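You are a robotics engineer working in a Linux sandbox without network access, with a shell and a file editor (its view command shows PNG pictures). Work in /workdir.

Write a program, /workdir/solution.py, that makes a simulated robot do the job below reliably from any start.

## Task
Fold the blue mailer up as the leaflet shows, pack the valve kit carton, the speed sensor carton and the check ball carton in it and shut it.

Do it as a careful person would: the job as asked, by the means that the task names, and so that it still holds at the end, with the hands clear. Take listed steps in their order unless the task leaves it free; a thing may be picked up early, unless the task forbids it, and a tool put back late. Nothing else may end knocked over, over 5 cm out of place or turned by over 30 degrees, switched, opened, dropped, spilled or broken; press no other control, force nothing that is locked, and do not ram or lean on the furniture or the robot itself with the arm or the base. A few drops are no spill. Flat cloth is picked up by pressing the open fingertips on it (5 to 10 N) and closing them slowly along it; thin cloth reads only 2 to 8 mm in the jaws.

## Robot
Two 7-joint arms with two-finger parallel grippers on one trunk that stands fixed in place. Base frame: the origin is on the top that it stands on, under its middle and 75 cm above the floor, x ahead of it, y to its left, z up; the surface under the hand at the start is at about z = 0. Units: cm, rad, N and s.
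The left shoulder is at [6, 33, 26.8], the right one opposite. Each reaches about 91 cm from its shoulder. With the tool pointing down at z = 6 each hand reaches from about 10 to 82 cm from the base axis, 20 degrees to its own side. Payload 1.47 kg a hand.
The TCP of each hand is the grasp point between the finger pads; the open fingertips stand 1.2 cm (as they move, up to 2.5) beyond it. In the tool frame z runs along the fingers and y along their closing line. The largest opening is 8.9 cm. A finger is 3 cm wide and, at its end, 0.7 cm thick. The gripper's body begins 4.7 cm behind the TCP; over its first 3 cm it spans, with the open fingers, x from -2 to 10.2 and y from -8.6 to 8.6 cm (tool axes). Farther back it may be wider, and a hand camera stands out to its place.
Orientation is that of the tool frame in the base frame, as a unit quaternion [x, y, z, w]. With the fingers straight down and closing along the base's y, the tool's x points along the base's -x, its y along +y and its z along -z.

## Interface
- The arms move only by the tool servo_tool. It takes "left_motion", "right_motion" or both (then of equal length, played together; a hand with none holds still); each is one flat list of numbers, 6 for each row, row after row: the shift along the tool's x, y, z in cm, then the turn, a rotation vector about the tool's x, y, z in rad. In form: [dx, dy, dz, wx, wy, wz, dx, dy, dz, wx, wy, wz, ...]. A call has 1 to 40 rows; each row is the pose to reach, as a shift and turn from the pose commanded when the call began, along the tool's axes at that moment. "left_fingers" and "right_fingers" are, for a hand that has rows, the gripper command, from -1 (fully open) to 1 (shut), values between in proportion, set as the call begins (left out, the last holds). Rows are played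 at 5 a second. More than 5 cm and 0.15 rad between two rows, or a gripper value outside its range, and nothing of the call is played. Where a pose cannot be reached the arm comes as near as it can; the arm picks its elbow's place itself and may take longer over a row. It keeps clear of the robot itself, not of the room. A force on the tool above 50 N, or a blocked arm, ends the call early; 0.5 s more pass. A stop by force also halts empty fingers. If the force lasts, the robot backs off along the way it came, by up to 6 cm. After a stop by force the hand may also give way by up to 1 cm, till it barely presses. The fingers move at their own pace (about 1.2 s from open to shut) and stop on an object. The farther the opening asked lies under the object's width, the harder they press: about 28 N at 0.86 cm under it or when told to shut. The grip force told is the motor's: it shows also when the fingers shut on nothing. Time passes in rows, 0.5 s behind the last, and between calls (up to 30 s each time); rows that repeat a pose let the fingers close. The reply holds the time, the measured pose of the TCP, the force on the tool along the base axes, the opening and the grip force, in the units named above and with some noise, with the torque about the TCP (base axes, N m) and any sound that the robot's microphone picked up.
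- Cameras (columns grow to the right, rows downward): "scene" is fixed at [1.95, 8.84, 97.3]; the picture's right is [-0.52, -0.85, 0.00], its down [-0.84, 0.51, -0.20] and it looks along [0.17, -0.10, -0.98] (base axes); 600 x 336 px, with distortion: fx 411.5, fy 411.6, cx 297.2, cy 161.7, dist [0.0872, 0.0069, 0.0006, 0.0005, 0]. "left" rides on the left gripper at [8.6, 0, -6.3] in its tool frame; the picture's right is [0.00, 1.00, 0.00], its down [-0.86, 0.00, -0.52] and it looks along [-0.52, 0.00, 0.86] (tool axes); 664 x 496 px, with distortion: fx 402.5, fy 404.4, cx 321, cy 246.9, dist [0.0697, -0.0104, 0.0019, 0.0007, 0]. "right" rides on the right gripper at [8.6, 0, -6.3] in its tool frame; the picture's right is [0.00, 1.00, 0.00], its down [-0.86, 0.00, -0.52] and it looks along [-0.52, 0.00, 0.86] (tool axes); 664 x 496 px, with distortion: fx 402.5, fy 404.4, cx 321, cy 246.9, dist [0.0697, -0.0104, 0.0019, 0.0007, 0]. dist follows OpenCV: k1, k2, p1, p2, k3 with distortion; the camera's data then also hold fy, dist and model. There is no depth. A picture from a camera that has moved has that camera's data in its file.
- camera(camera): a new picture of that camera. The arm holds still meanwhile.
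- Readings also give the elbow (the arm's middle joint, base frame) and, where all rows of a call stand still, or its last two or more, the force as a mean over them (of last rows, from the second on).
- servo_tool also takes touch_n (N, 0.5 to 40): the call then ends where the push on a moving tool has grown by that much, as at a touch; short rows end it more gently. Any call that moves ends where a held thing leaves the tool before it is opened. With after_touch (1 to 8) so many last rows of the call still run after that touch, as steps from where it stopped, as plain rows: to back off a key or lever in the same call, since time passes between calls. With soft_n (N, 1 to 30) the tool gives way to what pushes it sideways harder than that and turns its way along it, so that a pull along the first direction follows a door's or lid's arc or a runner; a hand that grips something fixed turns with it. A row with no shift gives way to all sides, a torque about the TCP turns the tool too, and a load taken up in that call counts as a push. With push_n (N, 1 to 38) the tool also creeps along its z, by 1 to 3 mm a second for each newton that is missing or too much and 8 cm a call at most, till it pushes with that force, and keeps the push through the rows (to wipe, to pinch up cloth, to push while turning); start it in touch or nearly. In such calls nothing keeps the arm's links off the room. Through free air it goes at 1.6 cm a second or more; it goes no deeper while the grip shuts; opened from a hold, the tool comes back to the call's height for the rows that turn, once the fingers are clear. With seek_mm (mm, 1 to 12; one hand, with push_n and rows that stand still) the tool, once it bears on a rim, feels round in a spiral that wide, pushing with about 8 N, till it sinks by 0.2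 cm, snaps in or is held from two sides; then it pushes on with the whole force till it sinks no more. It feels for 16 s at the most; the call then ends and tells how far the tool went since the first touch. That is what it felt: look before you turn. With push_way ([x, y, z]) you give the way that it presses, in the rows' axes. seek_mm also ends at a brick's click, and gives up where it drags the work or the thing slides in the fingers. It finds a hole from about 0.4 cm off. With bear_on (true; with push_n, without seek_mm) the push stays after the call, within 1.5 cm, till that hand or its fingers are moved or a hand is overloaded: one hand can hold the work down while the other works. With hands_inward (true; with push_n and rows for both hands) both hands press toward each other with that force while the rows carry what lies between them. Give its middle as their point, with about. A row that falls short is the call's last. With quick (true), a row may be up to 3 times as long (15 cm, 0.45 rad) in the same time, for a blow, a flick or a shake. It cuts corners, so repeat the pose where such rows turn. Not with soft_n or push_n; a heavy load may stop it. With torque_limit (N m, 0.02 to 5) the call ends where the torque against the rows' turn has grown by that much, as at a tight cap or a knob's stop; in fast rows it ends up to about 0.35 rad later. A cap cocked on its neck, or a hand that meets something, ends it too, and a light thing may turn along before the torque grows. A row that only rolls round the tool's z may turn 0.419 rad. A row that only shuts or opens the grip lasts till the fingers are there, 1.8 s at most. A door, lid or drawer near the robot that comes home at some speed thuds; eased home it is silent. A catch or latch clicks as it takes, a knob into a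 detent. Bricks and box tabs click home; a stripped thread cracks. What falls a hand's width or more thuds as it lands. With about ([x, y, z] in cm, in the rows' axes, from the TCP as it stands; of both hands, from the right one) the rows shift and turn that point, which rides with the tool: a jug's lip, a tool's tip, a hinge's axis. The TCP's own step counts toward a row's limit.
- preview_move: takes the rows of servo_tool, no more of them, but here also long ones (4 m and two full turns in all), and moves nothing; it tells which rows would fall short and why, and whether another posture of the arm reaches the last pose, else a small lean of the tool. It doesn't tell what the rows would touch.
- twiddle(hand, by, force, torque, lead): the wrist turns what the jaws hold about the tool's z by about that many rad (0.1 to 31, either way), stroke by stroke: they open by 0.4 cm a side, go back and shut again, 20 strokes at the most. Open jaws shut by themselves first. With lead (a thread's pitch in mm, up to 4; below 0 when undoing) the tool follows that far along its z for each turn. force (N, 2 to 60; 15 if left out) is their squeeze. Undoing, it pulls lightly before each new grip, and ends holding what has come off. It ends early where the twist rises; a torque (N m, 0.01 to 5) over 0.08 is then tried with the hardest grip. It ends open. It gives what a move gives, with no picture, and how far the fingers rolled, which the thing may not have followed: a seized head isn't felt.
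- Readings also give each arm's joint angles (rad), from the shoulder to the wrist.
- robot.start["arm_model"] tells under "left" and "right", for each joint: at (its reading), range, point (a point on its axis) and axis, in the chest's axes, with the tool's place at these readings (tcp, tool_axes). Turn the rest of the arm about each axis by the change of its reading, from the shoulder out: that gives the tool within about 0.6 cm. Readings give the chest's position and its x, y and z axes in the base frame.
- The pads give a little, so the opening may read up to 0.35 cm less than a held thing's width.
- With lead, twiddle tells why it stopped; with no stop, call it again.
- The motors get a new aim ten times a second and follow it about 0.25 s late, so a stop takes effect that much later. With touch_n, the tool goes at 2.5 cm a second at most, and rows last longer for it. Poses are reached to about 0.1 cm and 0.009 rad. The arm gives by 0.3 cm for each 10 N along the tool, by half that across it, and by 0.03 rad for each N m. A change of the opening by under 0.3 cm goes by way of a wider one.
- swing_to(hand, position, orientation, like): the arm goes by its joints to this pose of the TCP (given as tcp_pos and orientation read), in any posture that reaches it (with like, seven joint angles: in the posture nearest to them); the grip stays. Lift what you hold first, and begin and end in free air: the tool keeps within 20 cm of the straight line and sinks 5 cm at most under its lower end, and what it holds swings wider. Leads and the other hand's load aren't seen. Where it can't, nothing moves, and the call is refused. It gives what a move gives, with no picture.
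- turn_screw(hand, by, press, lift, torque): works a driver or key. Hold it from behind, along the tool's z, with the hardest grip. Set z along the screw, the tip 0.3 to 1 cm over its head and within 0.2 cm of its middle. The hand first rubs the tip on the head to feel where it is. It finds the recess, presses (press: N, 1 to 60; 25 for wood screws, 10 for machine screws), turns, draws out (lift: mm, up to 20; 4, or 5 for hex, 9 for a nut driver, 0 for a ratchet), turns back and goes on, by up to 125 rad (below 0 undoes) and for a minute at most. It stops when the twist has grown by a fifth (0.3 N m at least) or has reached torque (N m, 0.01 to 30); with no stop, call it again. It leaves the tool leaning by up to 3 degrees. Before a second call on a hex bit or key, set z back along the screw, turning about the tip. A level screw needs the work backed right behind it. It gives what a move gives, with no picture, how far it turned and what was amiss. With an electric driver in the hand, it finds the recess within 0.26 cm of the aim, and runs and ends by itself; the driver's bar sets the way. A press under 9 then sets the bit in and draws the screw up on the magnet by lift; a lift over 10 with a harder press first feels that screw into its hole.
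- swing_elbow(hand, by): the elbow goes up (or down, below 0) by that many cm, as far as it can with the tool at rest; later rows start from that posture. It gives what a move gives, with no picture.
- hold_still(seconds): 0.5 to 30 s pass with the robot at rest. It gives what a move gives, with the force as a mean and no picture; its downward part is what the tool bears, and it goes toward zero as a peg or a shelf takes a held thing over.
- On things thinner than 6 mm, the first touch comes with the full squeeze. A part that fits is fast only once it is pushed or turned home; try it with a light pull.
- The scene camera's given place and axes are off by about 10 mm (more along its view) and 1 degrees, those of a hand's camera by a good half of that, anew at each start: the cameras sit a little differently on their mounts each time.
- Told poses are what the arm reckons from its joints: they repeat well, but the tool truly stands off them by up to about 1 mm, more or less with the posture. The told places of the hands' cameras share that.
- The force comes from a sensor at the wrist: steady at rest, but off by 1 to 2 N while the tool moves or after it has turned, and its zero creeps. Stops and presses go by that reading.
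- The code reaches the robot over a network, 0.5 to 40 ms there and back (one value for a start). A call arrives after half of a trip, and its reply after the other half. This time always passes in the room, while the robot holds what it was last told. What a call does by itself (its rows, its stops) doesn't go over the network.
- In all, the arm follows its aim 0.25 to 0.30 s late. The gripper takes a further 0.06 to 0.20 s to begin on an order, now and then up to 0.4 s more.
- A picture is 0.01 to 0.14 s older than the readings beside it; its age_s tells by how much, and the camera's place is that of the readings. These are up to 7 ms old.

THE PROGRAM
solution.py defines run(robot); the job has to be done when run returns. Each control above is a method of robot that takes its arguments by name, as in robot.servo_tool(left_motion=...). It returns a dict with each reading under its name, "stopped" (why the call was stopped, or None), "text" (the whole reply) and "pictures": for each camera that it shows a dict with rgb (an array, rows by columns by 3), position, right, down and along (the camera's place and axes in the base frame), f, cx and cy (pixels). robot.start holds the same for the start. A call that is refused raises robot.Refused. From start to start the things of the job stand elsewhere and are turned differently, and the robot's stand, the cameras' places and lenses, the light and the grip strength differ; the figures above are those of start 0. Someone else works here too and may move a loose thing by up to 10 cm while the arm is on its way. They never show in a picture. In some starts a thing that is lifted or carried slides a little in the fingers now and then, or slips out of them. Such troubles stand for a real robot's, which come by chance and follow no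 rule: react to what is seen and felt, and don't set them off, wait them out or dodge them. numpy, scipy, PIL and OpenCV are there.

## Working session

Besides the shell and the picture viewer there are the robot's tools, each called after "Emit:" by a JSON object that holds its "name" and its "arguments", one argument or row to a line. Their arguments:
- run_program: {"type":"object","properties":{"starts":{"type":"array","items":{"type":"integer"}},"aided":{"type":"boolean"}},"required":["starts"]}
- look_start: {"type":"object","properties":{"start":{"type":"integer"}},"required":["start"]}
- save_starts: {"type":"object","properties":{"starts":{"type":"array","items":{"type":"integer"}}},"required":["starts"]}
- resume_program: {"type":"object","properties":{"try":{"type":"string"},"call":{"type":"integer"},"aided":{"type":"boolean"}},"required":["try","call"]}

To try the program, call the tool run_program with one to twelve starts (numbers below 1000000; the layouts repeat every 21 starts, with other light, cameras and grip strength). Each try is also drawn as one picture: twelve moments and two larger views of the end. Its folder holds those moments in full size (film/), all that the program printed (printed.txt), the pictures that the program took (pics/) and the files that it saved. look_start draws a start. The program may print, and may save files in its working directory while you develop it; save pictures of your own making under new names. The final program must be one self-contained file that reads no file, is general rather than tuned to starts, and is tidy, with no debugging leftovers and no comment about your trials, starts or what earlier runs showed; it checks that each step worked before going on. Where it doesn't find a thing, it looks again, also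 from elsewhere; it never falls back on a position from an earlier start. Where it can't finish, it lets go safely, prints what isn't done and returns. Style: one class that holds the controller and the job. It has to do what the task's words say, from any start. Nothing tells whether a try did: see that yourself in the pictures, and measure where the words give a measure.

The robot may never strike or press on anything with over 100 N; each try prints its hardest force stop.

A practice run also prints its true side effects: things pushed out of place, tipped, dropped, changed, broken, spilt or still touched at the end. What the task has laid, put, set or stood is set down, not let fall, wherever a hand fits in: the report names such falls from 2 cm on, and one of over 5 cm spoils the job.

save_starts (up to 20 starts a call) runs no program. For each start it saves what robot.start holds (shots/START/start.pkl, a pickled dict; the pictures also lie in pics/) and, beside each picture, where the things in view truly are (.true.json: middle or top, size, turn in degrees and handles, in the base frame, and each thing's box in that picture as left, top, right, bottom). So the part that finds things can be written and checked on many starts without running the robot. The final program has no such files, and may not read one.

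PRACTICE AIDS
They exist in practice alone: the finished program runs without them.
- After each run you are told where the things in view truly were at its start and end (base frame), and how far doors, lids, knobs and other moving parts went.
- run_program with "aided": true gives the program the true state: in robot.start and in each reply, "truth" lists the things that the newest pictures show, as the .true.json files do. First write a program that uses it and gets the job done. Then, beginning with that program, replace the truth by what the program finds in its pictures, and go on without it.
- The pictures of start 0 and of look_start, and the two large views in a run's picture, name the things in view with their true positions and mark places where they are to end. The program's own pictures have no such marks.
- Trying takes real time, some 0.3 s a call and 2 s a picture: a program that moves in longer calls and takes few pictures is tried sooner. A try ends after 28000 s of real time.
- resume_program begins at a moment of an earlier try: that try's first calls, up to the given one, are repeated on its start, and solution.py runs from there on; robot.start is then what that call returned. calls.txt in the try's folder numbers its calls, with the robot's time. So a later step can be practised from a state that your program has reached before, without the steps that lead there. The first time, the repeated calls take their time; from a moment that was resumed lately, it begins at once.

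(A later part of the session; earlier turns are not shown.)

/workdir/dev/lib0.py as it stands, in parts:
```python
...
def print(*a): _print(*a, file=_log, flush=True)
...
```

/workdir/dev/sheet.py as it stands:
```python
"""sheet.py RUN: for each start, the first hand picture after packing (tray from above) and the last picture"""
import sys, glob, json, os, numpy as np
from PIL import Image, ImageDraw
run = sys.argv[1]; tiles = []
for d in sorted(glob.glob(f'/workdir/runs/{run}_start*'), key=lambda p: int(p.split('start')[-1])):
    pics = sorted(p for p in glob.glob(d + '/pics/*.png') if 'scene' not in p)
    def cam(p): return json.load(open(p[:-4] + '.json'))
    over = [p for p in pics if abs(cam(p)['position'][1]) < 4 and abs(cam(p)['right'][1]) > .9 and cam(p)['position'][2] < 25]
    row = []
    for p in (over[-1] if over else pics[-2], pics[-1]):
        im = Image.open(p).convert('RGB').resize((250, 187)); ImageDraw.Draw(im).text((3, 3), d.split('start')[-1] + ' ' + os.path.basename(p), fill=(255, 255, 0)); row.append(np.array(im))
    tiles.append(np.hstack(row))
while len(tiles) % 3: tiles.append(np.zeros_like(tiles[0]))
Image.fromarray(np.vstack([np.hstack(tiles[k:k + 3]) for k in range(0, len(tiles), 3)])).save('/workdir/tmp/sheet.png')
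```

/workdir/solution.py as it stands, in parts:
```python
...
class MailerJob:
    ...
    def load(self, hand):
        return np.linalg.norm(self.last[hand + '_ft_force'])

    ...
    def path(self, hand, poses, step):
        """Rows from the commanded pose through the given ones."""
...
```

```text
truly, at the start (base frame, cm): blue mailer middle [12.7, -15.6, 0.2], turned -80.0 degrees; valve kit carton middle [20.2, 16.1, 0.9], turned 125.0 degrees; blue mailer inside top [13.1, -15.5, 0.3], turned -80.0 degrees; speed sensor carton middle [31.6, -39.7, 0.9], turned 7.0 degrees; check ball carton middle [26.2, -32.6, 0.8], turned 164.0 degrees; leaflet middle [51.4, -7.9, 13.3], turned -94.0 degrees; blue mailer tuck flap middle [37.3, -11.2, 0.2], turned to 0.0 degrees (shut 90.0, open 0.0); blue mailer lid middle [29.4, -12.6, 0.2], turned to 0.0 degrees (shut 90.0, open 0.0); blue mailer left lid wing middle [27.5, -2.3, 0.2], turned to 0.0 degrees (shut 90.0, open 0.0); blue mailer right lid wing middle [31.2, -23.0, 0.2], turned to 0.0 degrees (shut 90.0, open 0.0); blue mailer back wall middle [21.1, -14.1, 0.2], turned to -0.0 degrees (shut 90.0, open 0.0); blue mailer left back ear middle [19.0, -2.9, 0.2], turned to -0.0 degrees (shut 90.0, open 0.0); blue mailer right back ear middle [23.0, -25.3, 0.2], turned to -0.0 degrees (shut 90.0, open 0.0); blue mailer left outer wall middle [10.5, -3.3, 0.2], turned to 0.0 degrees (shut 90.0, open 0.0); blue mailer left wall top middle [9.9, 0.1, 0.2], turned to -0.0 degrees (shut 90.0, open 0.0); blue mailer left inner wall middle [9.3, 3.5, 0.2], turned to -0.0 degrees (shut 90.0, open 0.0)
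truly, at the end (base frame, cm): blue mailer left wall top middle [24.9, 9.6, 6.5], turned to 81.1 degrees (shut 90.0, open 0.0); blue mailer left lid wing middle [25.0, 8.6, 3.9], turned to 94.8 degrees (shut 90.0, open 0.0); blue mailer lid middle [24.7, 0.6, 6.2], turned to 91.3 degrees (shut 90.0, open 0.0); blue mailer left inner wall middle [24.9, 9.2, 3.5], turned to 98.2 degrees (shut 90.0, open 0.0); blue mailer left front ear middle [21.9, 9.7, 3.2], turned to 89.5 degrees (shut 90.0, open 0.0); blue mailer left outer wall middle [24.9, 9.9, 3.3], turned to 89.6 degrees (shut 90.0, open 0.0); blue mailer right wall top middle [24.5, -8.4, 6.5], turned to 81.2 degrees (shut 90.0, open 0.0); blue mailer front wall middle [19.3, 0.7, 3.3], turned to 89.1 degrees (shut 90.0, open 0.0); blue mailer tuck flap middle [19.6, 0.7, 3.2], turned to 88.3 degrees (shut 90.0, open 0.0); blue mailer right outer wall middle [24.5, -8.8, 3.3], turned to 89.6 degrees (shut 90.0, open 0.0); blue mailer right lid wing middle [24.6, -7.4, 3.9], turned to 96.2 degrees (shut 90.0, open 0.0); blue mailer back wall middle [30.0, 0.5, 3.3], turned to 91.2 degrees (shut 90.0, open 0.0); blue mailer right inner wall middle [24.5, -8.1, 3.5], turned to 98.1 degrees (shut 90.0, open 0.0); blue mailer right front ear middle [21.4, -8.4, 3.2], turned to 89.5 degrees (shut 90.0, open 0.0); leaflet middle [51.4, -7.9, 13.3], turned -94.0 degrees
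truly, parts that move: blue mailer tuck flap turns from 90 (shut) to 0 (open) degrees: 0 at the start, -0.1 to 114.3 on the way, 88.3 at the end; blue mailer lid turns from 90 (shut) to 0 (open) degrees: 0 at the start, -0.6 to 91.3 on the way, 91.3 at the end; blue mailer left lid wing turns from 90 (shut) to 0 (open) degrees: 0 at the start, 0 to 172 on the way, 94.8 at the end; blue mailer right lid wing turns from 90 (shut) to 0 (open) degrees: 0 at the start, 0 to 172 on the way, 96.2 at the end; blue mailer back wall turns from 90 (shut) to 0 (open) degrees: -0 at the start, -0 to 147.4 on the way, 91.2 at the end; blue mailer left back ear turns from 90 (shut) to 0 (open) degrees: -0 at the start, -27.6 to 146.1 on the way, 89.5 at the end; blue mailer right back ear turns from 90 (shut) to 0 (open) degrees: -0 at the start, -27.6 to 146.3 on the way, 89.5 at the end; blue mailer left outer wall turns from 90 (shut) to 0 (open) degrees: 0 at the start, 0 to 90.4 on the way, 89.6 at the end

start 178: the program ran to its end; ended at 764 s after 372 calls; force stops 0; side effects: none; picture: runs/110_start178/film.png
truly, at the start (base frame, cm): blue mailer middle [9.3, -16.0, 0.2], turned -101.0 degrees; valve kit carton middle [29.0, 18.9, 0.9], turned -112.0 degrees; blue mailer inside top [9.7, -16.1, 0.3], turned -101.0 degrees; speed sensor carton middle [33.0, -44.5, 0.9], turned 6.0 degrees; check ball carton middle [40.2, -33.7, 0.8], turned 141.0 degrees; leaflet middle [50.0, 5.3, 13.3], turned -85.0 degrees; blue mailer left lid wing middle [27.9, -8.8, 0.2], turned to 0.0 degrees (shut 90.0, open 0.0); blue mailer tuck flap middle [33.9, -20.6, 0.2], turned to 0.0 degrees (shut 90.0, open 0.0); blue mailer left back ear middle [19.7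, -6.4, 0.2], turned to 0.0 degrees (shut 90.0, open 0.0); blue mailer lid middle [26.0, -19.2, 0.2], turned to 0.0 degrees (shut 90.0, open 0.0); blue mailer back wall middle [17.8, -17.6, 0.2], turned to -0.0 degrees (shut 90.0, open 0.0); blue mailer left wall top middle [12.3, -0.3, 0.2], turned to -0.0 degrees (shut 90.0, open 0.0); blue mailer left inner wall middle [12.9, 3.1, 0.2], turned to -0.0 degrees (shut 90.0, open 0.0); blue mailer left outer wall middle [11.6, -3.7, 0.2], turned to 0.0 degrees (shut 90.0, open 0.0); blue mailer right lid wing middle [24.1, -29.5, 0.2], turned to 0.0 degrees (shut 90.0, open 0.0)
truly, at the end (base frame, cm): blue mailer left wall top middle [25.0, 9.6, 6.5], turned to 81.1 degrees (shut 90.0, open 0.0); blue mailer left lid wing middle [25.1, 8.7, 3.9], turned to 93.4 degrees (shut 90.0, open 0.0); blue mailer lid middle [24.9, 0.6, 6.2], turned to 91.3 degrees (shut 90.0, open 0.0); blue mailer left inner wall middle [25.0, 9.3, 3.5], turned to 98.1 degrees (shut 90.0, open 0.0); blue mailer left outer wall middle [25.0, 10.0, 3.3], turned to 89.6 degrees (shut 90.0, open 0.0); blue mailer right wall top middle [24.7, -8.4, 6.5], turned to 82.6 degrees (shut 90.0, open 0.0); blue mailer front wall middle [19.4, 0.7, 3.3], turned to 89.1 degrees (shut 90.0, open 0.0); blue mailer tuck flap middle [19.7, 0.7, 3.2], turned to 88.3 degrees (shut 90.0, open 0.0); blue mailer right outer wall middle [24.7, -8.7, 3.3], turned to 89.6 degrees (shut 90.0, open 0.0); blue mailer right lid wing middle [24.8, -7.3, 3.9], turned to 96.3 degrees (shut 90.0, open 0.0); blue mailer right inner wall middle [24.7, -8.0, 3.4], turned to 96.7 degrees (shut 90.0, open 0.0); blue mailer back wall middle [30.2, 0.5, 3.3], turned to 91.2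 degrees (shut 90.0, open 0.0); blue mailer right front ear middle [21.6, -8.4, 3.2], turned to 89.5 degrees (shut 90.0, open 0.0); leaflet middle [50.0, 5.3, 13.3], turned -85.0 degrees
truly, parts that move: blue mailer left lid wing turns from 90 (shut) to 0 (open) degrees: 0 at the start, 0 to 172 on the way, 93.4 at the end; blue mailer tuck flap turns from 90 (shut) to 0 (open) degrees: 0 at the start, -0.1 to 114 on the way, 88.3 at the end; blue mailer left back ear turns from 90 (shut) to 0 (open) degrees: 0 at the start, -28.6 to 146.3 on the way, 89.5 at the end; blue mailer lid turns from 90 (shut) to 0 (open) degrees: 0 at the start, -0.7 to 91.3 on the way, 91.3 at the end; blue mailer back wall turns from 90 (shut) to 0 (open) degrees: -0 at the start, -0 to 148 on the way, 91.2 at the end; blue mailer left wall top turns from 90 (shut) to 0 (open) degrees: -0 at the start, -0 to 96.5 on the way, 81.1 at the end; blue mailer left inner wall turns from 90 (shut) to 0 (open) degrees: -0 at the start, -0 to 108.9 on the way, 98.1 at the end; blue mailer left outer wall turns from 90 (shut) to 0 (open) degrees: 0 at the start, 0 to 90.4 on the way, 89.6 at the end

start 179: the program ran to its end; ended at 810 s after 390 calls; force stops 0; side effects: none; picture: runs/110_start179/film.png
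truly, at the start (base frame, cm): blue mailer middle [4.5, -16.5, 0.2], turned -78.0 degrees; valve kit carton middle [28.7, 22.5, 0.9], turned 180.0 degrees; blue mailer inside top [4.9, -16.4, 0.3], turned -78.0 degrees; speed sensor carton middle [31.1, -30.3, 0.9], turned -170.0 degrees; check ball carton middle [22.6, -32.1, 0.8], turned 109.0 degrees; leaflet middle [52.7, 5.5, 13.3], turned -89.0 degrees; blue mailer tuck flap middle [28.9, -11.1, 0.2], turned to 0.0 degrees (shut 90.0, open 0.0); blue mailer left lid wing middle [18.8, -2.6, 0.2], turned to 0.0 degrees (shut 90.0, open 0.0); blue mailer lid middle [21.1, -12.9, 0.2], turned to 0.0 degrees (shut 90.0, open 0.0); blue mailer right lid wing middle [23.3, -23.1, 0.2], turned to 0.0 degrees (shut 90.0, open 0.0); blue mailer back wall middle [12.9, -14.7, 0.2], turned to -0.0 degrees (shut 90.0, open 0.0); blue mailer left back ear middle [10.3, -3.6, 0.2], turned to 0.0 degrees (shut 90.0, open 0.0); blue mailer right inner wall middle [8.7, -35.5, 0.2], turned to -0.0 degrees (shut 90.0, open 0.0); blue mailer right back ear middle [15.2, -25.8, 0.2], turned to -0.0 degrees (shut 90.0, open 0.0)
truly, at the end (base frame, cm): blue mailer middle [24.8, 0.7, 0.2], turned -91.0 degrees; blue mailer left wall top middle [25.0, 9.7, 6.5], turned to 81.3 degrees (shut 90.0, open 0.0); blue mailer left lid wing middle [25.1, 8.7, 3.9], turned to 94.7 degrees (shut 90.0, open 0.0); blue mailer lid middle [24.8, 0.7, 6.2], turned to 91.3 degrees (shut 90.0, open 0.0); blue mailer left inner wall middle [25.0, 9.3, 3.5], turned to 98.0 degrees (shut 90.0, open 0.0); blue mailer left outer wall middle [25.0, 10.1, 3.3], turned to 89.6 degrees (shut 90.0, open 0.0); blue mailer right wall top middle [24.6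, -8.3, 6.5], turned to 81.1 degrees (shut 90.0, open 0.0); blue mailer front wall middle [19.4, 0.8, 3.3], turned to 89.2 degrees (shut 90.0, open 0.0); blue mailer tuck flap middle [19.7, 0.8, 3.2], turned to 88.3 degrees (shut 90.0, open 0.0); blue mailer right outer wall middle [24.6, -8.6, 3.3], turned to 89.6 degrees (shut 90.0, open 0.0); blue mailer right lid wing middle [24.8, -7.3, 3.9], turned to 95.8 degrees (shut 90.0, open 0.0); blue mailer back wall middle [30.1, 0.6, 3.3], turned to 91.2 degrees (shut 90.0, open 0.0); blue mailer right inner wall middle [24.6, -7.9, 3.5], turned to 98.1 degrees (shut 90.0, open 0.0); blue mailer right front ear middle [21.6, -8.2, 3.2], turned to 89.5 degrees (shut 90.0, open 0.0); leaflet middle [52.7, 5.5, 13.3], turned -89.0 degrees
truly, parts that move: blue mailer tuck flap turns from 90 (shut) to 0 (open) degrees: 0 at the start, -0.1 to 115.8 on the way, 88.3 at the end; blue mailer left lid wing turns from 90 (shut) to 0 (open) degrees: 0 at the start, 0 to 172 on the way, 94.7 at the end; blue mailer lid turns from 90 (shut) to 0 (open) degrees: 0 at the start, -0.9 to 91.3 on the way, 91.3 at the end; blue mailer right lid wing turns from 90 (shut) to 0 (open) degrees: 0 at the start, 0 to 172 on the way, 95.8 at the end; blue mailer back wall turns from 90 (shut) to 0 (open) degrees: -0 at the start, -0 to 148.4 on the way, 91.2 at the end; blue mailer left back ear turns from 90 (shut) to 0 (open) degrees: 0 at the start, -30.6 to 149.3 on the way, 89.5 at the end; blue mailer right inner wall turns from 90 (shut) to 0 (open) degrees: -0 at the start, -0 to 110 on the way, 98.1 at the end; blue mailer right back ear turns from 90 (shut) to 0 (open) degrees: -0 at the start, -30.6 to 148.2 on the way, 89.5 at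 the end

start 180: the program ran to its end; ended at 804 s after 377 calls; force stops 0; side effects: none; picture: runs/110_start180/film.png
truly, at the start (base frame, cm): blue mailer middle [11.0, -15.5, 0.2], turned -77.0 degrees; valve kit carton middle [27.2, 9.6, 0.9], turned 36.0 degrees; blue mailer inside top [11.4, -15.4, 0.3], turned -77.0 degrees; speed sensor carton middle [8.5, -52.0, 0.9], turned 0.0 degrees; check ball carton middle [20.6, -44.4, 0.8], turned 4.0 degrees; leaflet middle [50.5, -11.0, 13.3], turned -94.0 degrees; blue mailer tuck flap middle [35.3, -10.0, 0.2], turned to 0.0 degrees (shut 90.0, open 0.0); blue mailer lid middle [27.5, -11.8, 0.2], turned to 0.0 degrees (shut 90.0, open 0.0); blue mailer left lid wing middle [25.2, -1.5, 0.2], turned to 0.0 degrees (shut 90.0, open 0.0); blue mailer right lid wing middle [29.8, -22.1, 0.2], turned to 0.0 degrees (shut 90.0, open 0.0); blue mailer back wall middle [19.3, -13.6, 0.2], turned to -0.0 degrees (shut 90.0, open 0.0); blue mailer left back ear middle [16.7, -2.6, 0.2], turned to -0.0 degrees (shut 90.0, open 0.0); blue mailer right back ear middle [21.7, -24.8, 0.2], turned to -0.0 degrees (shut 90.0, open 0.0)
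truly, at the end (base frame, cm): blue mailer left wall top middle [24.9, 9.6, 6.5], turned to 81.0 degrees (shut 90.0, open 0.0); blue mailer left lid wing middle [25.0, 8.6, 3.9], turned to 94.4 degrees (shut 90.0, open 0.0); blue mailer lid middle [24.8, 0.6, 6.2], turned to 91.3 degrees (shut 90.0, open 0.0); blue mailer left inner wall middle [24.9, 9.2, 3.5], turned to 98.3 degrees (shut 90.0, open 0.0); blue mailer left front ear middle [21.9, 9.6, 3.2], turned to 89.5 degrees (shut 90.0, open 0.0); blue mailer left outer wall middle [24.9, 9.9, 3.3], turned to 89.6 degrees (shut 90.0, open 0.0); blue mailer right wall top middle [24.6, -8.4, 6.5], turned to 84.6 degrees (shut 90.0, open 0.0); blue mailer front wall middle [19.3, 0.7, 3.3], turned to 89.1 degrees (shut 90.0, open 0.0); blue mailer tuck flap middle [19.6, 0.7, 3.2], turned to 88.3 degrees (shut 90.0, open 0.0); blue mailer right outer wall middle [24.6, -8.8, 3.3], turned to 89.6 degrees (shut 90.0, open 0.0); blue mailer right lid wing middle [24.8, -7.3, 3.9], turned to 96.6 degrees (shut 90.0, open 0.0); blue mailer right inner wall middle [24.6, -8.1, 3.4], turned to 94.7 degrees (shut 90.0, open 0.0); blue mailer back wall middle [30.1, 0.5, 3.3], turned to 91.2 degrees (shut 90.0, open 0.0); blue mailer right front ear middle [21.6, -8.4, 3.2], turned to 89.5 degrees (shut 90.0, open 0.0); leaflet middle [50.5, -11.0, 13.3], turned -94.0 degrees
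truly, parts that move: blue mailer tuck flap turns from 90 (shut) to 0 (open) degrees: 0 at the start, 0 to 111.8 on the way, 88.3 at the end; blue mailer lid turns from 90 (shut) to 0 (open) degrees: 0 at the start, -0.8 to 91.3 on the way, 91.3 at the end; blue mailer left lid wing turns from 90 (shut) to 0 (open) degrees: 0 at the start, 0 to 172 on the way, 94.4 at the end; blue mailer right lid wing turns from 90 (shut) to 0 (open) degrees: 0 at the start, 0 to 172 on the way, 96.6 at the end; blue mailer back wall turns from 90 (shut) to 0 (open) degrees: -0 at the start, -0 to 148.3 on the way, 91.2 at the end; blue mailer left back ear turns from 90 (shut) to 0 (open) degrees: -0 at the start, -29.3 to 147.3 on the way, 89.5 at the end; blue mailer right back ear turns from 90 (shut) to 0 (open) degrees: -0 at the start, -29.3 to 146.7 on the way, 89.5 at the end; blue mailer right outer wall turns from 90 (shut) to 0 (open) degrees: 0 at the start, -0.1 to 90.4 on the way, 89.6 at the end

start 181: the program ran to its end; ended at 798 s after 384 calls; force stops 0; side effects: none; picture: runs/110_start181/film.png
truly, at the start (base frame, cm): blue mailer middle [9.0, 16.9, 0.2], turned -82.0 degrees; valve kit carton middle [25.6, 42.0, 0.9], turned -56.0 degrees; speed sensor carton middle [27.3, -4.1, 0.9], turned -45.0 degrees; check ball carton middle [16.3, -12.9, 0.8], turned 162.0 degrees; leaflet middle [49.5, 19.2, 13.3], turned -89.0 degrees; blue mailer left lid wing middle [24.3, 29.8, 0.2], turned to 0.0 degrees (shut 90.0, open 0.0); blue mailer right lid wing middle [27.3, 9.0, 0.2], turned to 0.0 degrees (shut 90.0, open 0.0); blue mailer tuck flap middle [33.7, 20.6, 0.2], turned to 0.0 degrees (shut 90.0, open 0.0); blue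 mailer left back ear middle [15.7, 29.4, 0.2], turned to -0.0 degrees (shut 90.0, open 0.0); blue mailer lid middle [25.8, 19.4, 0.2], turned to 0.0 degrees (shut 90.0, open 0.0); blue mailer right back ear middle [19.0, 6.9, 0.2], turned to -0.0 degrees (shut 90.0, open 0.0)
truly, at the end (base frame, cm): blue mailer left wall top middle [25.0, 9.5, 6.5], turned to 82.2 degrees (shut 90.0, open 0.0); blue mailer left lid wing middle [25.1, 8.6, 3.9], turned to 93.7 degrees (shut 90.0, open 0.0); blue mailer lid middle [24.8, 0.5, 6.2], turned to 91.3 degrees (shut 90.0, open 0.0); blue mailer left inner wall middle [25.0, 9.1, 3.4], turned to 97.1 degrees (shut 90.0, open 0.0); blue mailer left outer wall middle [25.0, 9.9, 3.3], turned to 89.6 degrees (shut 90.0, open 0.0); blue mailer right wall top middle [24.6, -8.5, 6.5], turned to 81.8 degrees (shut 90.0, open 0.0); blue mailer front wall middle [19.4, 0.6, 3.3], turned to 89.1 degrees (shut 90.0, open 0.0); blue mailer tuck flap middle [19.7, 0.6, 3.2], turned to 88.3 degrees (shut 90.0, open 0.0); blue mailer right outer wall middle [24.6, -8.8, 3.3], turned to 89.6 degrees (shut 90.0, open 0.0); blue mailer right lid wing middle [24.8, -7.4, 3.9], turned to 96.9 degrees (shut 90.0, open 0.0); blue mailer right inner wall middle [24.6, -8.1, 3.5], turned to 97.4 degrees (shut 90.0, open 0.0); blue mailer back wall middle [30.1, 0.4, 3.3], turned to 91.2 degrees (shut 90.0, open 0.0); blue mailer right front ear middle [21.6, -8.5, 3.2], turned to 89.5 degrees (shut 90.0, open 0.0); leaflet middle [49.5, 19.2, 13.3], turned -89.0 degrees
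truly, parts that move: blue mailer left lid wing turns from 90 (shut) to 0 (open) degrees: 0 at the start, 0 to 172 on the way, 93.7 at the end; blue mailer right lid wing turns from 90 (shut) to 0 (open) degrees: 0 at the start, 0 to 172 on the way, 96.9 at the end; blue mailer tuck flap turns from 90 (shut) to 0 (open) degrees: 0 at the start, 0 to 113 on the way, 88.3 at the end; blue mailer left back ear turns from 90 (shut) to 0 (open) degrees: -0 at the start, -28.6 to 147.3 on the way, 89.5 at the end; blue mailer lid turns from 90 (shut) to 0 (open) degrees: 0 at the start, -0.7 to 91.3 on the way, 91.3 at the end; blue mailer right back ear turns from 90 (shut) to 0 (open) degrees: -0 at the start, -28.6 to 148.7 on the way, 89.5 at the end; blue mailer left outer wall turns from 90 (shut) to 0 (open) degrees: 0 at the start, 0 to 90.3 on the way, 89.6 at the end; blue mailer back wall turns from 90 (shut) to 0 (open) degrees: -0 at the start, -0 to 148.1 on the way, 91.2 at the end

start 182: the program ran to its end; ended at 821 s after 390 calls; force stops 0; side effects: none; picture: runs/110_start182/film.png
truly, at the start (base frame, cm): blue mailer middle [10.9, 14.5, 0.2], turned -86.0 degrees; valve kit carton middle [22.3, 45.0, 0.9], turned -53.0 degrees; blue mailer inside top [11.3, 14.6, 0.3], turned -86.0 degrees; speed sensor carton middle [26.2, -4.8, 0.9], turned -10.0 degrees; check ball carton middle [4.3, -13.4, 0.8], turned 77.0 degrees; leaflet middle [51.4, 9.3, 13.3], turned -92.0 degrees; blue mailer right lid wing middle [28.6, 5.3, 0.2], turned to 0.0 degrees (shut 90.0, open 0.0); blue mailer tuck flap middle [35.8, 16.4, 0.2], turned to 0.0 degrees (shut 90.0, open 0.0); blue mailer lid middle [27.8, 15.8, 0.2], turned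 to 0.0 degrees (shut 90.0, open 0.0); blue mailer right back ear middle [20.1, 3.8, 0.2], turned to -0.0 degrees (shut 90.0, open 0.0); blue mailer back wall middle [19.4, 15.2, 0.2], turned to -0.0 degrees (shut 90.0, open 0.0); blue mailer left lid wing middle [27.0, 26.3, 0.2], turned to 0.0 degrees (shut 90.0, open 0.0); blue mailer right outer wall middle [11.8, 2.1, 0.2], turned to 0.0 degrees (shut 90.0, open 0.0); blue mailer right wall top middle [12.1, -1.4, 0.2], turned to -0.0 degrees (shut 90.0, open 0.0); blue mailer right inner wall middle [12.3, -4.8, 0.2], turned to -0.0 degrees (shut 90.0, open 0.0); blue mailer left back ear middle [18.4, 26.5, 0.2], turned to -0.0 degrees (shut 90.0, open 0.0)
truly, at the end (base frame, cm): blue mailer left wall top middle [25.1, 9.7, 6.5], turned to 80.9 degrees (shut 90.0, open 0.0); blue mailer left lid wing middle [25.2, 8.7, 3.9], turned to 94.1 degrees (shut 90.0, open 0.0); blue mailer lid middle [25.3, 0.7, 6.2], turned to 91.3 degrees (shut 90.0, open 0.0); blue mailer left inner wall middle [25.1, 9.3, 3.5], turned to 98.3 degrees (shut 90.0, open 0.0); blue mailer left outer wall middle [25.1, 10.0, 3.3], turned to 89.6 degrees (shut 90.0, open 0.0); blue mailer left front ear middle [22.0, 9.6, 3.2], turned to 89.5 degrees (shut 90.0, open 0.0); blue mailer right wall top middle [25.5, -8.4, 6.5], turned to 81.1 degrees (shut 90.0, open 0.0); blue mailer front wall middle [19.8, 0.5, 3.3], turned to 89.1 degrees (shut 90.0, open 0.0); blue mailer tuck flap middle [20.1, 0.5, 3.2], turned to 88.3 degrees (shut 90.0, open 0.0); blue mailer right outer wall middle [25.5, -8.7, 3.3], turned to 89.6 degrees (shut 90.0, open 0.0); blue mailer right lid wing middle [25.6, -7.3, 3.9], turned to 95.1 degrees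 (shut 90.0, open 0.0); blue mailer right inner wall middle [25.5, -8.0, 3.5], turned to 98.2 degrees (shut 90.0, open 0.0); blue mailer back wall middle [30.6, 0.8, 3.3], turned to 91.2 degrees (shut 90.0, open 0.0); blue mailer right front ear middle [22.4, -8.4, 3.2], turned to 89.5 degrees (shut 90.0, open 0.0); leaflet middle [51.4, 9.3, 13.3], turned -92.0 degrees
truly, parts that move: blue mailer right lid wing turns from 90 (shut) to 0 (open) degrees: 0 at the start, 0 to 172 on the way, 95.1 at the end; blue mailer tuck flap turns from 90 (shut) to 0 (open) degrees: 0 at the start, -0.1 to 116.4 on the way, 88.3 at the end; blue mailer lid turns from 90 (shut) to 0 (open) degrees: 0 at the start, -0.7 to 91.3 on the way, 91.3 at the end; blue mailer right back ear turns from 90 (shut) to 0 (open) degrees: -0 at the start, -27.8 to 148.8 on the way, 89.5 at the end; blue mailer back wall turns from 90 (shut) to 0 (open) degrees: -0 at the start, -0 to 147.6 on the way, 91.2 at the end; blue mailer left lid wing turns from 90 (shut) to 0 (open) degrees: 0 at the start, 0 to 172 on the way, 94.1 at the end; blue mailer right outer wall turns from 90 (shut) to 0 (open) degrees: 0 at the start, -0.2 to 90.4 on the way, 89.6 at the end; blue mailer right wall top turns from 90 (shut) to 0 (open) degrees: -0 at the start, -0.5 to 99.3 on the way, 81.1 at the end
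```

```bash
cd /workdir && md5sum solution.py runs/110_start171/solution.py && cp solution.py bak/solution_110.py; for d in runs/110_start*; do echo "== $d: $(cat $d/printed.txt | head -5)"; done; python3 dev/sheet.py 110; python3 - <<'E'
import glob, json, os
for d in sorted(glob.glob('runs/110_start*')):
    out=[]
    for p in sorted(glob.glob(d+'/pics/*.json')):
        if 'scene' in p or 'true' in p: continue
        c=json.load(open(p)); n=os.path.basename(p)[:-5]
        out.append((n[:3]+n[4], *[round(v) for v in c['position']]))
    i0=next(i for i,o in enumerate(out) if abs(o[1]-17)<=1 and abs(o[2]-14)<=1 and abs(o[3]-23)<=1)
    i1=next(i for i,o in enumerate(out) if i>20 and abs(o[1]-13)<=1 and abs(o[2]+2)<=1)
    f=lambda L:' '.join(f"{o[0]}({o[1]},{o[2]},{o[3]})" for o in L)
    print(d[-3:], 'CLEAR', f(out[6:i0-2]), '| fold pics', i1-i0, '\n    PACK', f(out[i1+1:]))
E
```

```text
72184a1518d75ea664cd25f39485c346  solution.py
72184a1518d75ea664cd25f39485c346  runs/110_start171/solution.py
== runs/110_start171: 
== runs/110_start172: 
== runs/110_start173: 
== runs/110_start174: 
== runs/110_start175: 
== runs/110_start176: 
== runs/110_start177: 
== runs/110_start178: 
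== runs/110_start179: 
== runs/110_start180: 
== runs/110_start181: 
== runs/110_start182: 
171 CLEAR 017l(27,17,15) 029l(37,43,15) | fold pics 29 
    PACK 277l(40,29,19) 288l(13,0,20) 294l(13,0,21) 300r(24,-50,18) 309r(36,-26,33) 311r(38,-31,20) 321r(40,-29,20) 323r(25,-38,19) 335r(13,0,20) 341r(13,0,20) 344r(24,-45,15) 346r(28,-44,19) 356r(33,-22,16) 358r(33,-24,19) 368r(13,0,20) 374r(22,-22,24) 381l(23,22,29) 395l(22,21,24) 402r(23,-22,29) 417r(25,-30,28) 433l(22,21,30)
172 CLEAR 017r(32,-3,20) 028r(40,-29,20) 031r(15,-22,22) 044r(24,-32,22) | fold pics 29 
    PACK 294l(28,54,19) 306l(13,0,21) 312l(13,0,20) 318r(32,-47,19) 329r(13,0,20) 336r(13,0,20) 340r(25,-38,19) 352r(13,0,20) 357r(22,-22,24) 365l(23,22,29) 378l(22,21,24) 385r(23,-22,29) 400r(25,-30,28) 417l(23,20,30)
173 CLEAR 018r(27,-5,20) 029r(40,-29,20) 032r(2,-16,22) 045r(21,-41,22) | fold pics 29 
    PACK 298l(27,53,19) 310l(13,0,20) 316l(13,0,21) 321r(24,-38,19) 333r(13,0,20) 339r(13,0,20) 342r(35,-33,19) 353r(13,0,20) 358r(22,-22,24) 371l(23,22,29) 385l(22,21,24) 392r(23,-22,29) 408r(24,-31,28) 424l(22,20,30)
174 CLEAR 019r(27,-14,16) 030r(39,-24,17) 033r(16,-4,19) 044r(35,-33,19) | fold pics 29 
    PACK 297l(34,52,19) 309l(13,0,20) 316l(13,0,20) 321r(35,-33,19) 332r(13,0,20) 338r(13,0,20) 341r(38,-25,19) 352r(13,0,20) 357r(22,-21,24) 364l(23,22,29) 378l(22,21,24) 385r(23,-22,29) 400r(24,-30,28) 416l(22,20,30)
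175 CLEAR 016r(14,-12,20) 028r(40,-29,20) 030r(-7,-9,19) 042r(35,-33,19) | fold pics 29 
    PACK 294l(19,52,16) 303l(33,45,17) 305l(33,43,19) 315l(40,31,34) 317l(23,26,19) 328l(13,0,20) 334l(13,0,20) 339r(25,-38,19) 351r(13,0,20) 357r(13,0,20) 361r(32,-46,19) 372r(13,0,20) 378r(22,-22,24) 385l(23,22,29) 399l(22,21,24) 406r(23,-21,29) 421r(25,-30,28) 437l(22,20,30)
176 CLEAR 015l(33,11,20) 027l(33,42,21) | fold pics 29 
    PACK 277l(33,43,19) 287l(39,38,34) 289l(36,42,19) 296l(30,23,19) 298l(28,20,23) 301l(28,42,16) 310l(33,45,17) 312l(33,24,19) 322l(23,20,34) 324l(36,39,19) 336l(13,0,20) 342l(13,0,20) 347r(20,-54,16) 357r(35,-22,17) 359r(35,-43,19) 372r(13,0,20) 378r(13,0,20) 381r(31,-29,19) 392r(13,0,20) 397r(22,-22,24) 404l(23,22,29) 418l(22,21,24) 425r(23,-22,29) 440r(25,-30,28) 456l(23,20,30)
177 CLEAR 017l(26,8,19) 029l(33,43,19) | fold pics 29 
    PACK 285l(33,43,19) 296l(13,0,20) 303l(13,0,21) 308r(41,-38,19) 320r(13,0,20) 326r(13,0,20) 330r(36,-35,19) 341r(13,0,20) 347r(22,-22,24) 354l(23,22,29) 368l(22,21,24) 375r(23,-22,29) 390r(25,-30,28) 406l(22,20,30)
178 CLEAR 016l(33,28,34) 017r(33,-28,34) 020l(32,27,20) 031l(33,42,21) | fold pics 29 
    PACK 286l(33,43,19) 298l(13,0,20) 304l(13,0,21) 310r(23,-45,19) 322r(13,0,20) 328r(13,0,20) 331r(31,-26,15) 340r(33,-22,16) 342r(33,-24,19) 353r(13,0,20) 358r(22,-21,24) 366l(23,22,29) 379l(22,21,24) 387r(23,-22,29) 401r(25,-30,28) 418l(22,20,30)
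179 CLEAR 017r(40,-29,20) 028r(40,-29,20) 031l(38,22,20) 042l(33,42,20) 045r(21,-28,23) 058r(23,-40,24) | fold pics 31 
    PACK 317l(33,43,19) 328l(13,0,20) 335l(13,0,20) 340r(24,-38,19) 352r(13,0,20) 358r(13,0,20) 361r(36,-33,19) 372r(13,0,20) 377r(22,-22,24) 385l(23,22,29) 398l(22,21,24) 406r(23,-22,29) 420r(25,-30,28) 437l(22,20,30)
180 CLEAR 015l(33,28,34) 016r(33,-28,34) 019l(34,15,20) 030l(33,42,21) | fold pics 29 
    PACK 285l(33,43,19) 297l(13,0,20) 304l(13,0,20) 310r(20,-51,16) 320r(33,-22,17) 322r(33,-24,19) 332r(13,0,20) 339r(13,0,20) 342r(30,-44,19) 354r(13,0,20) 359r(22,-22,24) 372l(23,22,29) 385l(22,21,24) 393r(23,-22,29) 407r(25,-30,28) 423l(22,20,30)
181 CLEAR 017r(21,2,20) 028r(40,-29,20) 031r(26,-15,19) 043r(35,-33,19) | fold pics 29 
    PACK 293l(31,34,19) 303l(13,0,20) 310l(13,0,20) 315r(25,-38,19) 327r(13,0,20) 333r(13,0,20) 336r(35,-33,19) 346r(28,-22,34) 348r(31,-23,19) 359r(13,0,20) 364r(22,-22,24) 377l(23,22,29) 390l(22,21,24) 398r(23,-21,29) 412r(25,-30,28) 429l(22,20,30)
182 CLEAR 019r(18,-3,20) 031r(40,-29,20) 034r(11,-15,22) 046r(21,-41,22) | fold pics 29 
    PACK 296l(20,48,23) 305l(33,38,24) 307l(33,43,19) 319l(13,0,20) 326l(13,0,20) 331r(25,-38,19) 343r(13,0,20) 349r(13,0,20) 352r(32,-46,19) 360r(32,-47,19) 362r(34,-41,19) 373r(13,0,20) 379r(22,-22,24) 386l(23,22,29) 400l(22,21,24) 407r(23,-22,29) 421r(25,-30,28) 437l(22,20,30)
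```

View /workdir/tmp/sheet.png

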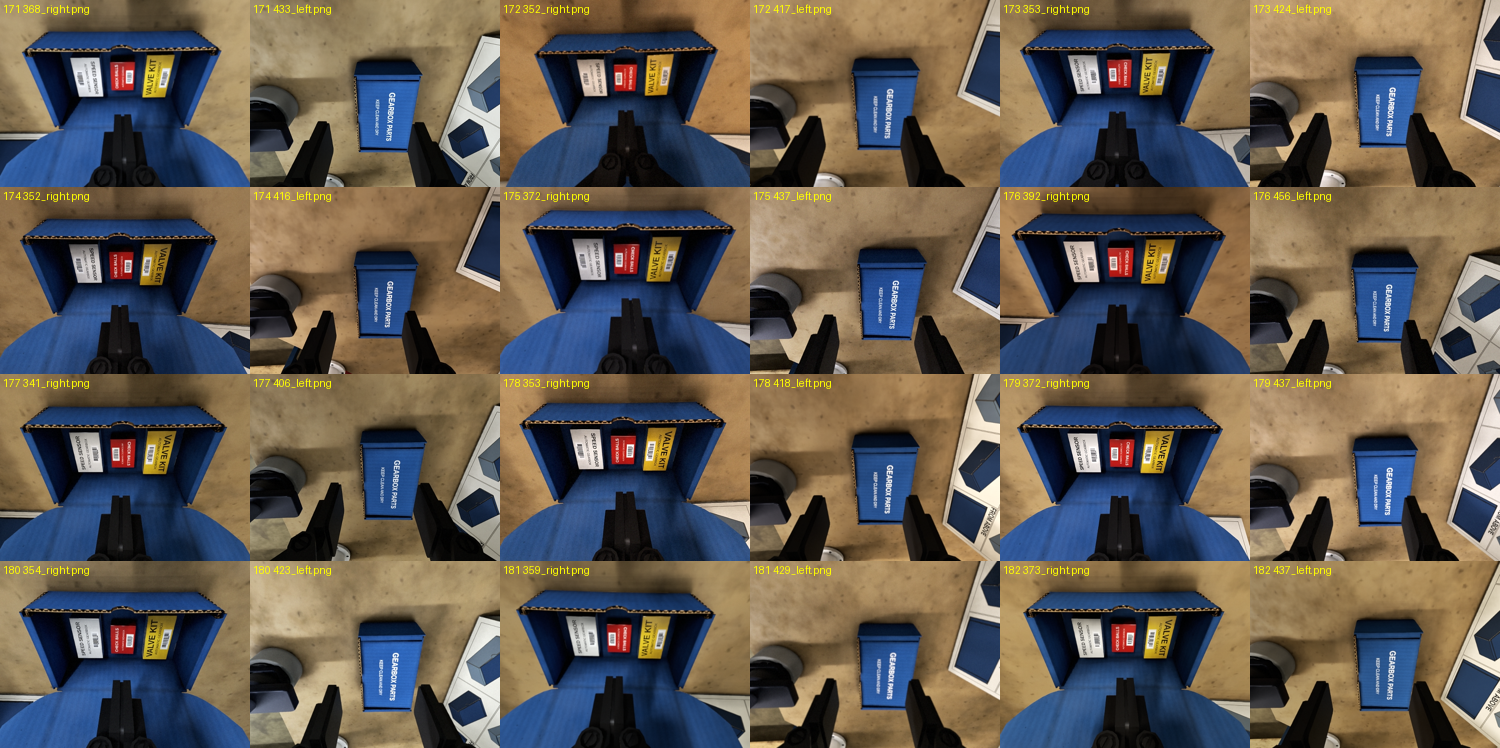

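```bash
cd /workdir && python3 - <<'E'
import glob, os, json, numpy as np
from PIL import Image, ImageDraw
sel=[(171,[300,309,311]),(175,[305,315,317]),(176,[277,287,289,296,298,301,312,322,324]),(181,[336,346,348]),(182,[352,360,362])]
w,h=250,187; tiles=[]
for s,ns in sel:
    for n in ns:
        p=glob.glob(f'runs/110_start{s}/pics/{n:03d}_*.png')[0]
        im=Image.open(p).convert('RGB').resize((w,h)); ImageDraw.Draw(im).text((3,3),f'{s} '+os.path.basename(p)[:-4],fill=(255,255,0)); tiles.append(np.array(im))
while len(tiles)%6: tiles.append(np.zeros_like(tiles[0]))
Image.fromarray(np.vstack([np.hstack(tiles[k:k+6]) for k in range(0,len(tiles),6)])).save('tmp/sheet.png')
for s in (179,180):
    out=[]
    for p in sorted(glob.glob(f'runs/110_start{s}/pics/*.json')):
        if 'scene' in p or 'true' in p: continue
        c=json.load(open(p)); n=os.path.basename(p)[:-5]
        if 40<int(n[:3])<312: out.append(f"{n[:3]}{n[4]}({c['position'][0]:.0f},{c['position'][1]:.0f},{c['position'][2]:.0f})")
    print(s,' '.join(out))
E
```

```text
179 042l(33,42,20) 045r(21,-28,23) 058r(23,-40,24) 061l(20,10,26) 062r(29,-32,26) 078l(17,14,23) 079r(17,-4,23) 081l(37,18,26) 082r(37,-8,26) 085l(24,27,25) 086r(24,-17,25) 090l(33,42,20) 100l(33,42,20) 104l(28,26,23) 124r(24,-17,24) 134r(22,-25,24) 143r(22,-25,24) 145r(22,-25,24) 155r(26,-23,24) 163l(17,25,28) 173l(17,25,28) 181l(18,27,28) 187r(25,-20,24) 193l(24,21,23) 199l(24,18,23) 205l(24,18,23) 210l(22,16,24) 217r(24,-21,23) 222r(24,-18,23) 228r(24,-19,23) 239r(18,-14,25) 248l(18,14,22) 251r(18,-14,25) 256l(20,14,8) 257r(20,-9,19) 287l(18,14,25) 310r(13,-2,21)
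180 050l(16,14,23) 051r(17,-4,23) 054l(37,18,26) 055r(37,-8,26) 057l(24,27,25) 058r(24,-17,25) 062l(29,25,23) 084r(24,-17,24) 094r(22,-25,24) 104r(22,-25,24) 106r(22,-25,24) 116r(26,-23,24) 124l(16,25,28) 135l(16,25,28) 149l(18,27,28) 155r(25,-19,24) 161l(24,21,23) 167l(24,18,23) 173l(24,18,23) 178l(22,16,24) 185r(24,-21,23) 190r(24,-19,23) 196r(24,-19,23) 207r(18,-14,25) 216l(17,14,22) 219r(18,-14,25) 225l(20,14,9) 226r(20,-8,19) 255l(19,14,25) 279r(13,-2,21) 285l(33,43,19) 297l(13,-0,20) 304l(13,-0,20) 310r(20,-51,16)
```

View /workdir/tmp/sheet.png

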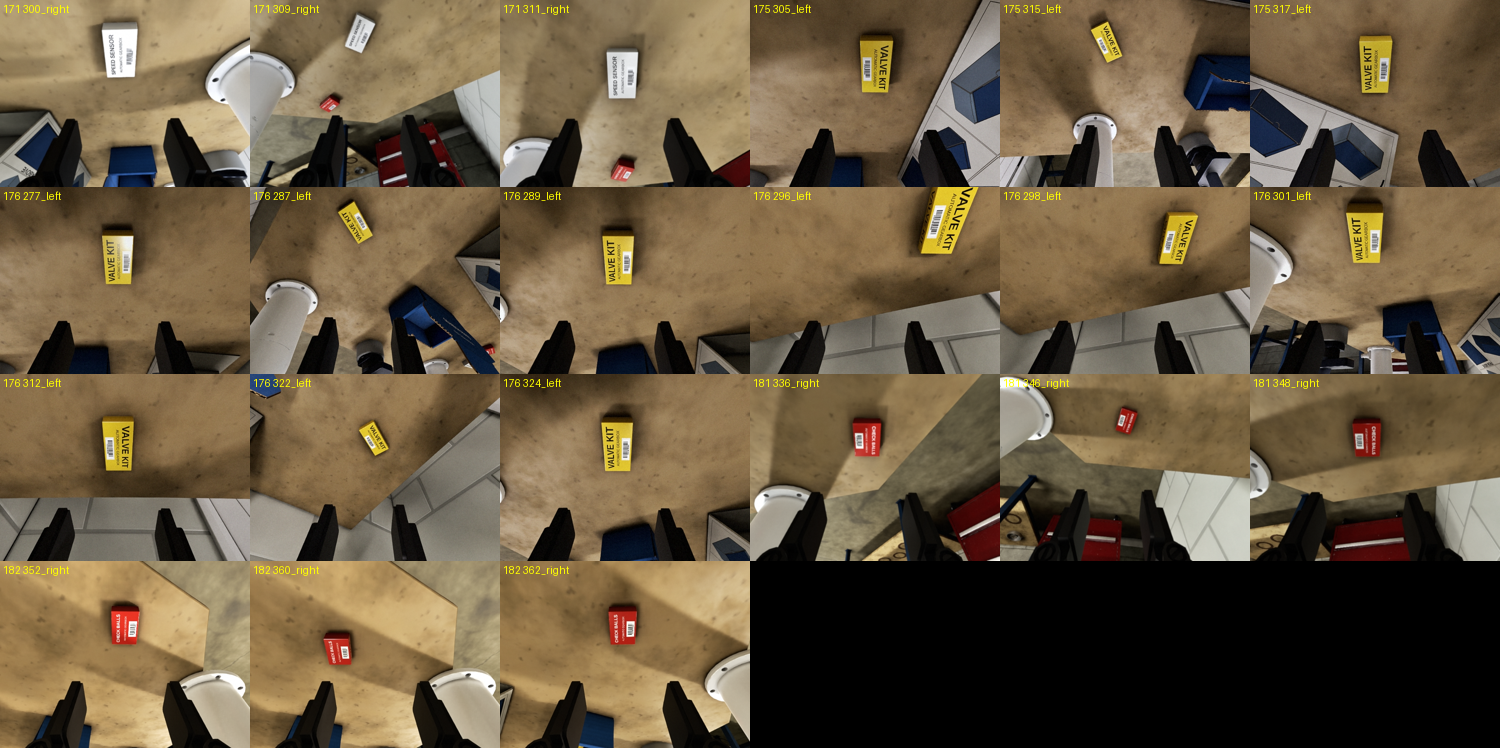

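View /workdir/runs/110_start176/film.png

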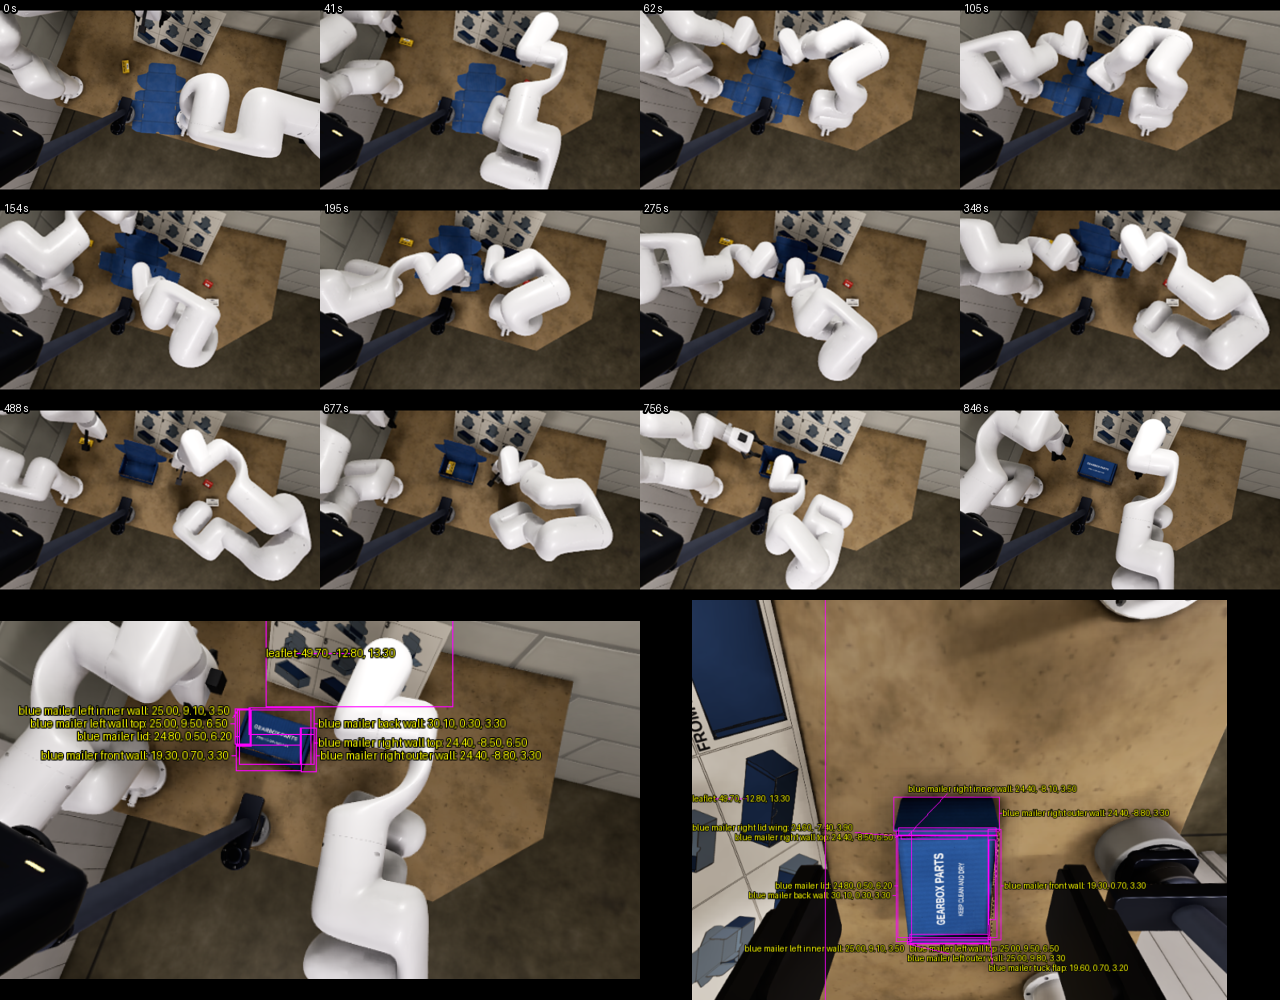

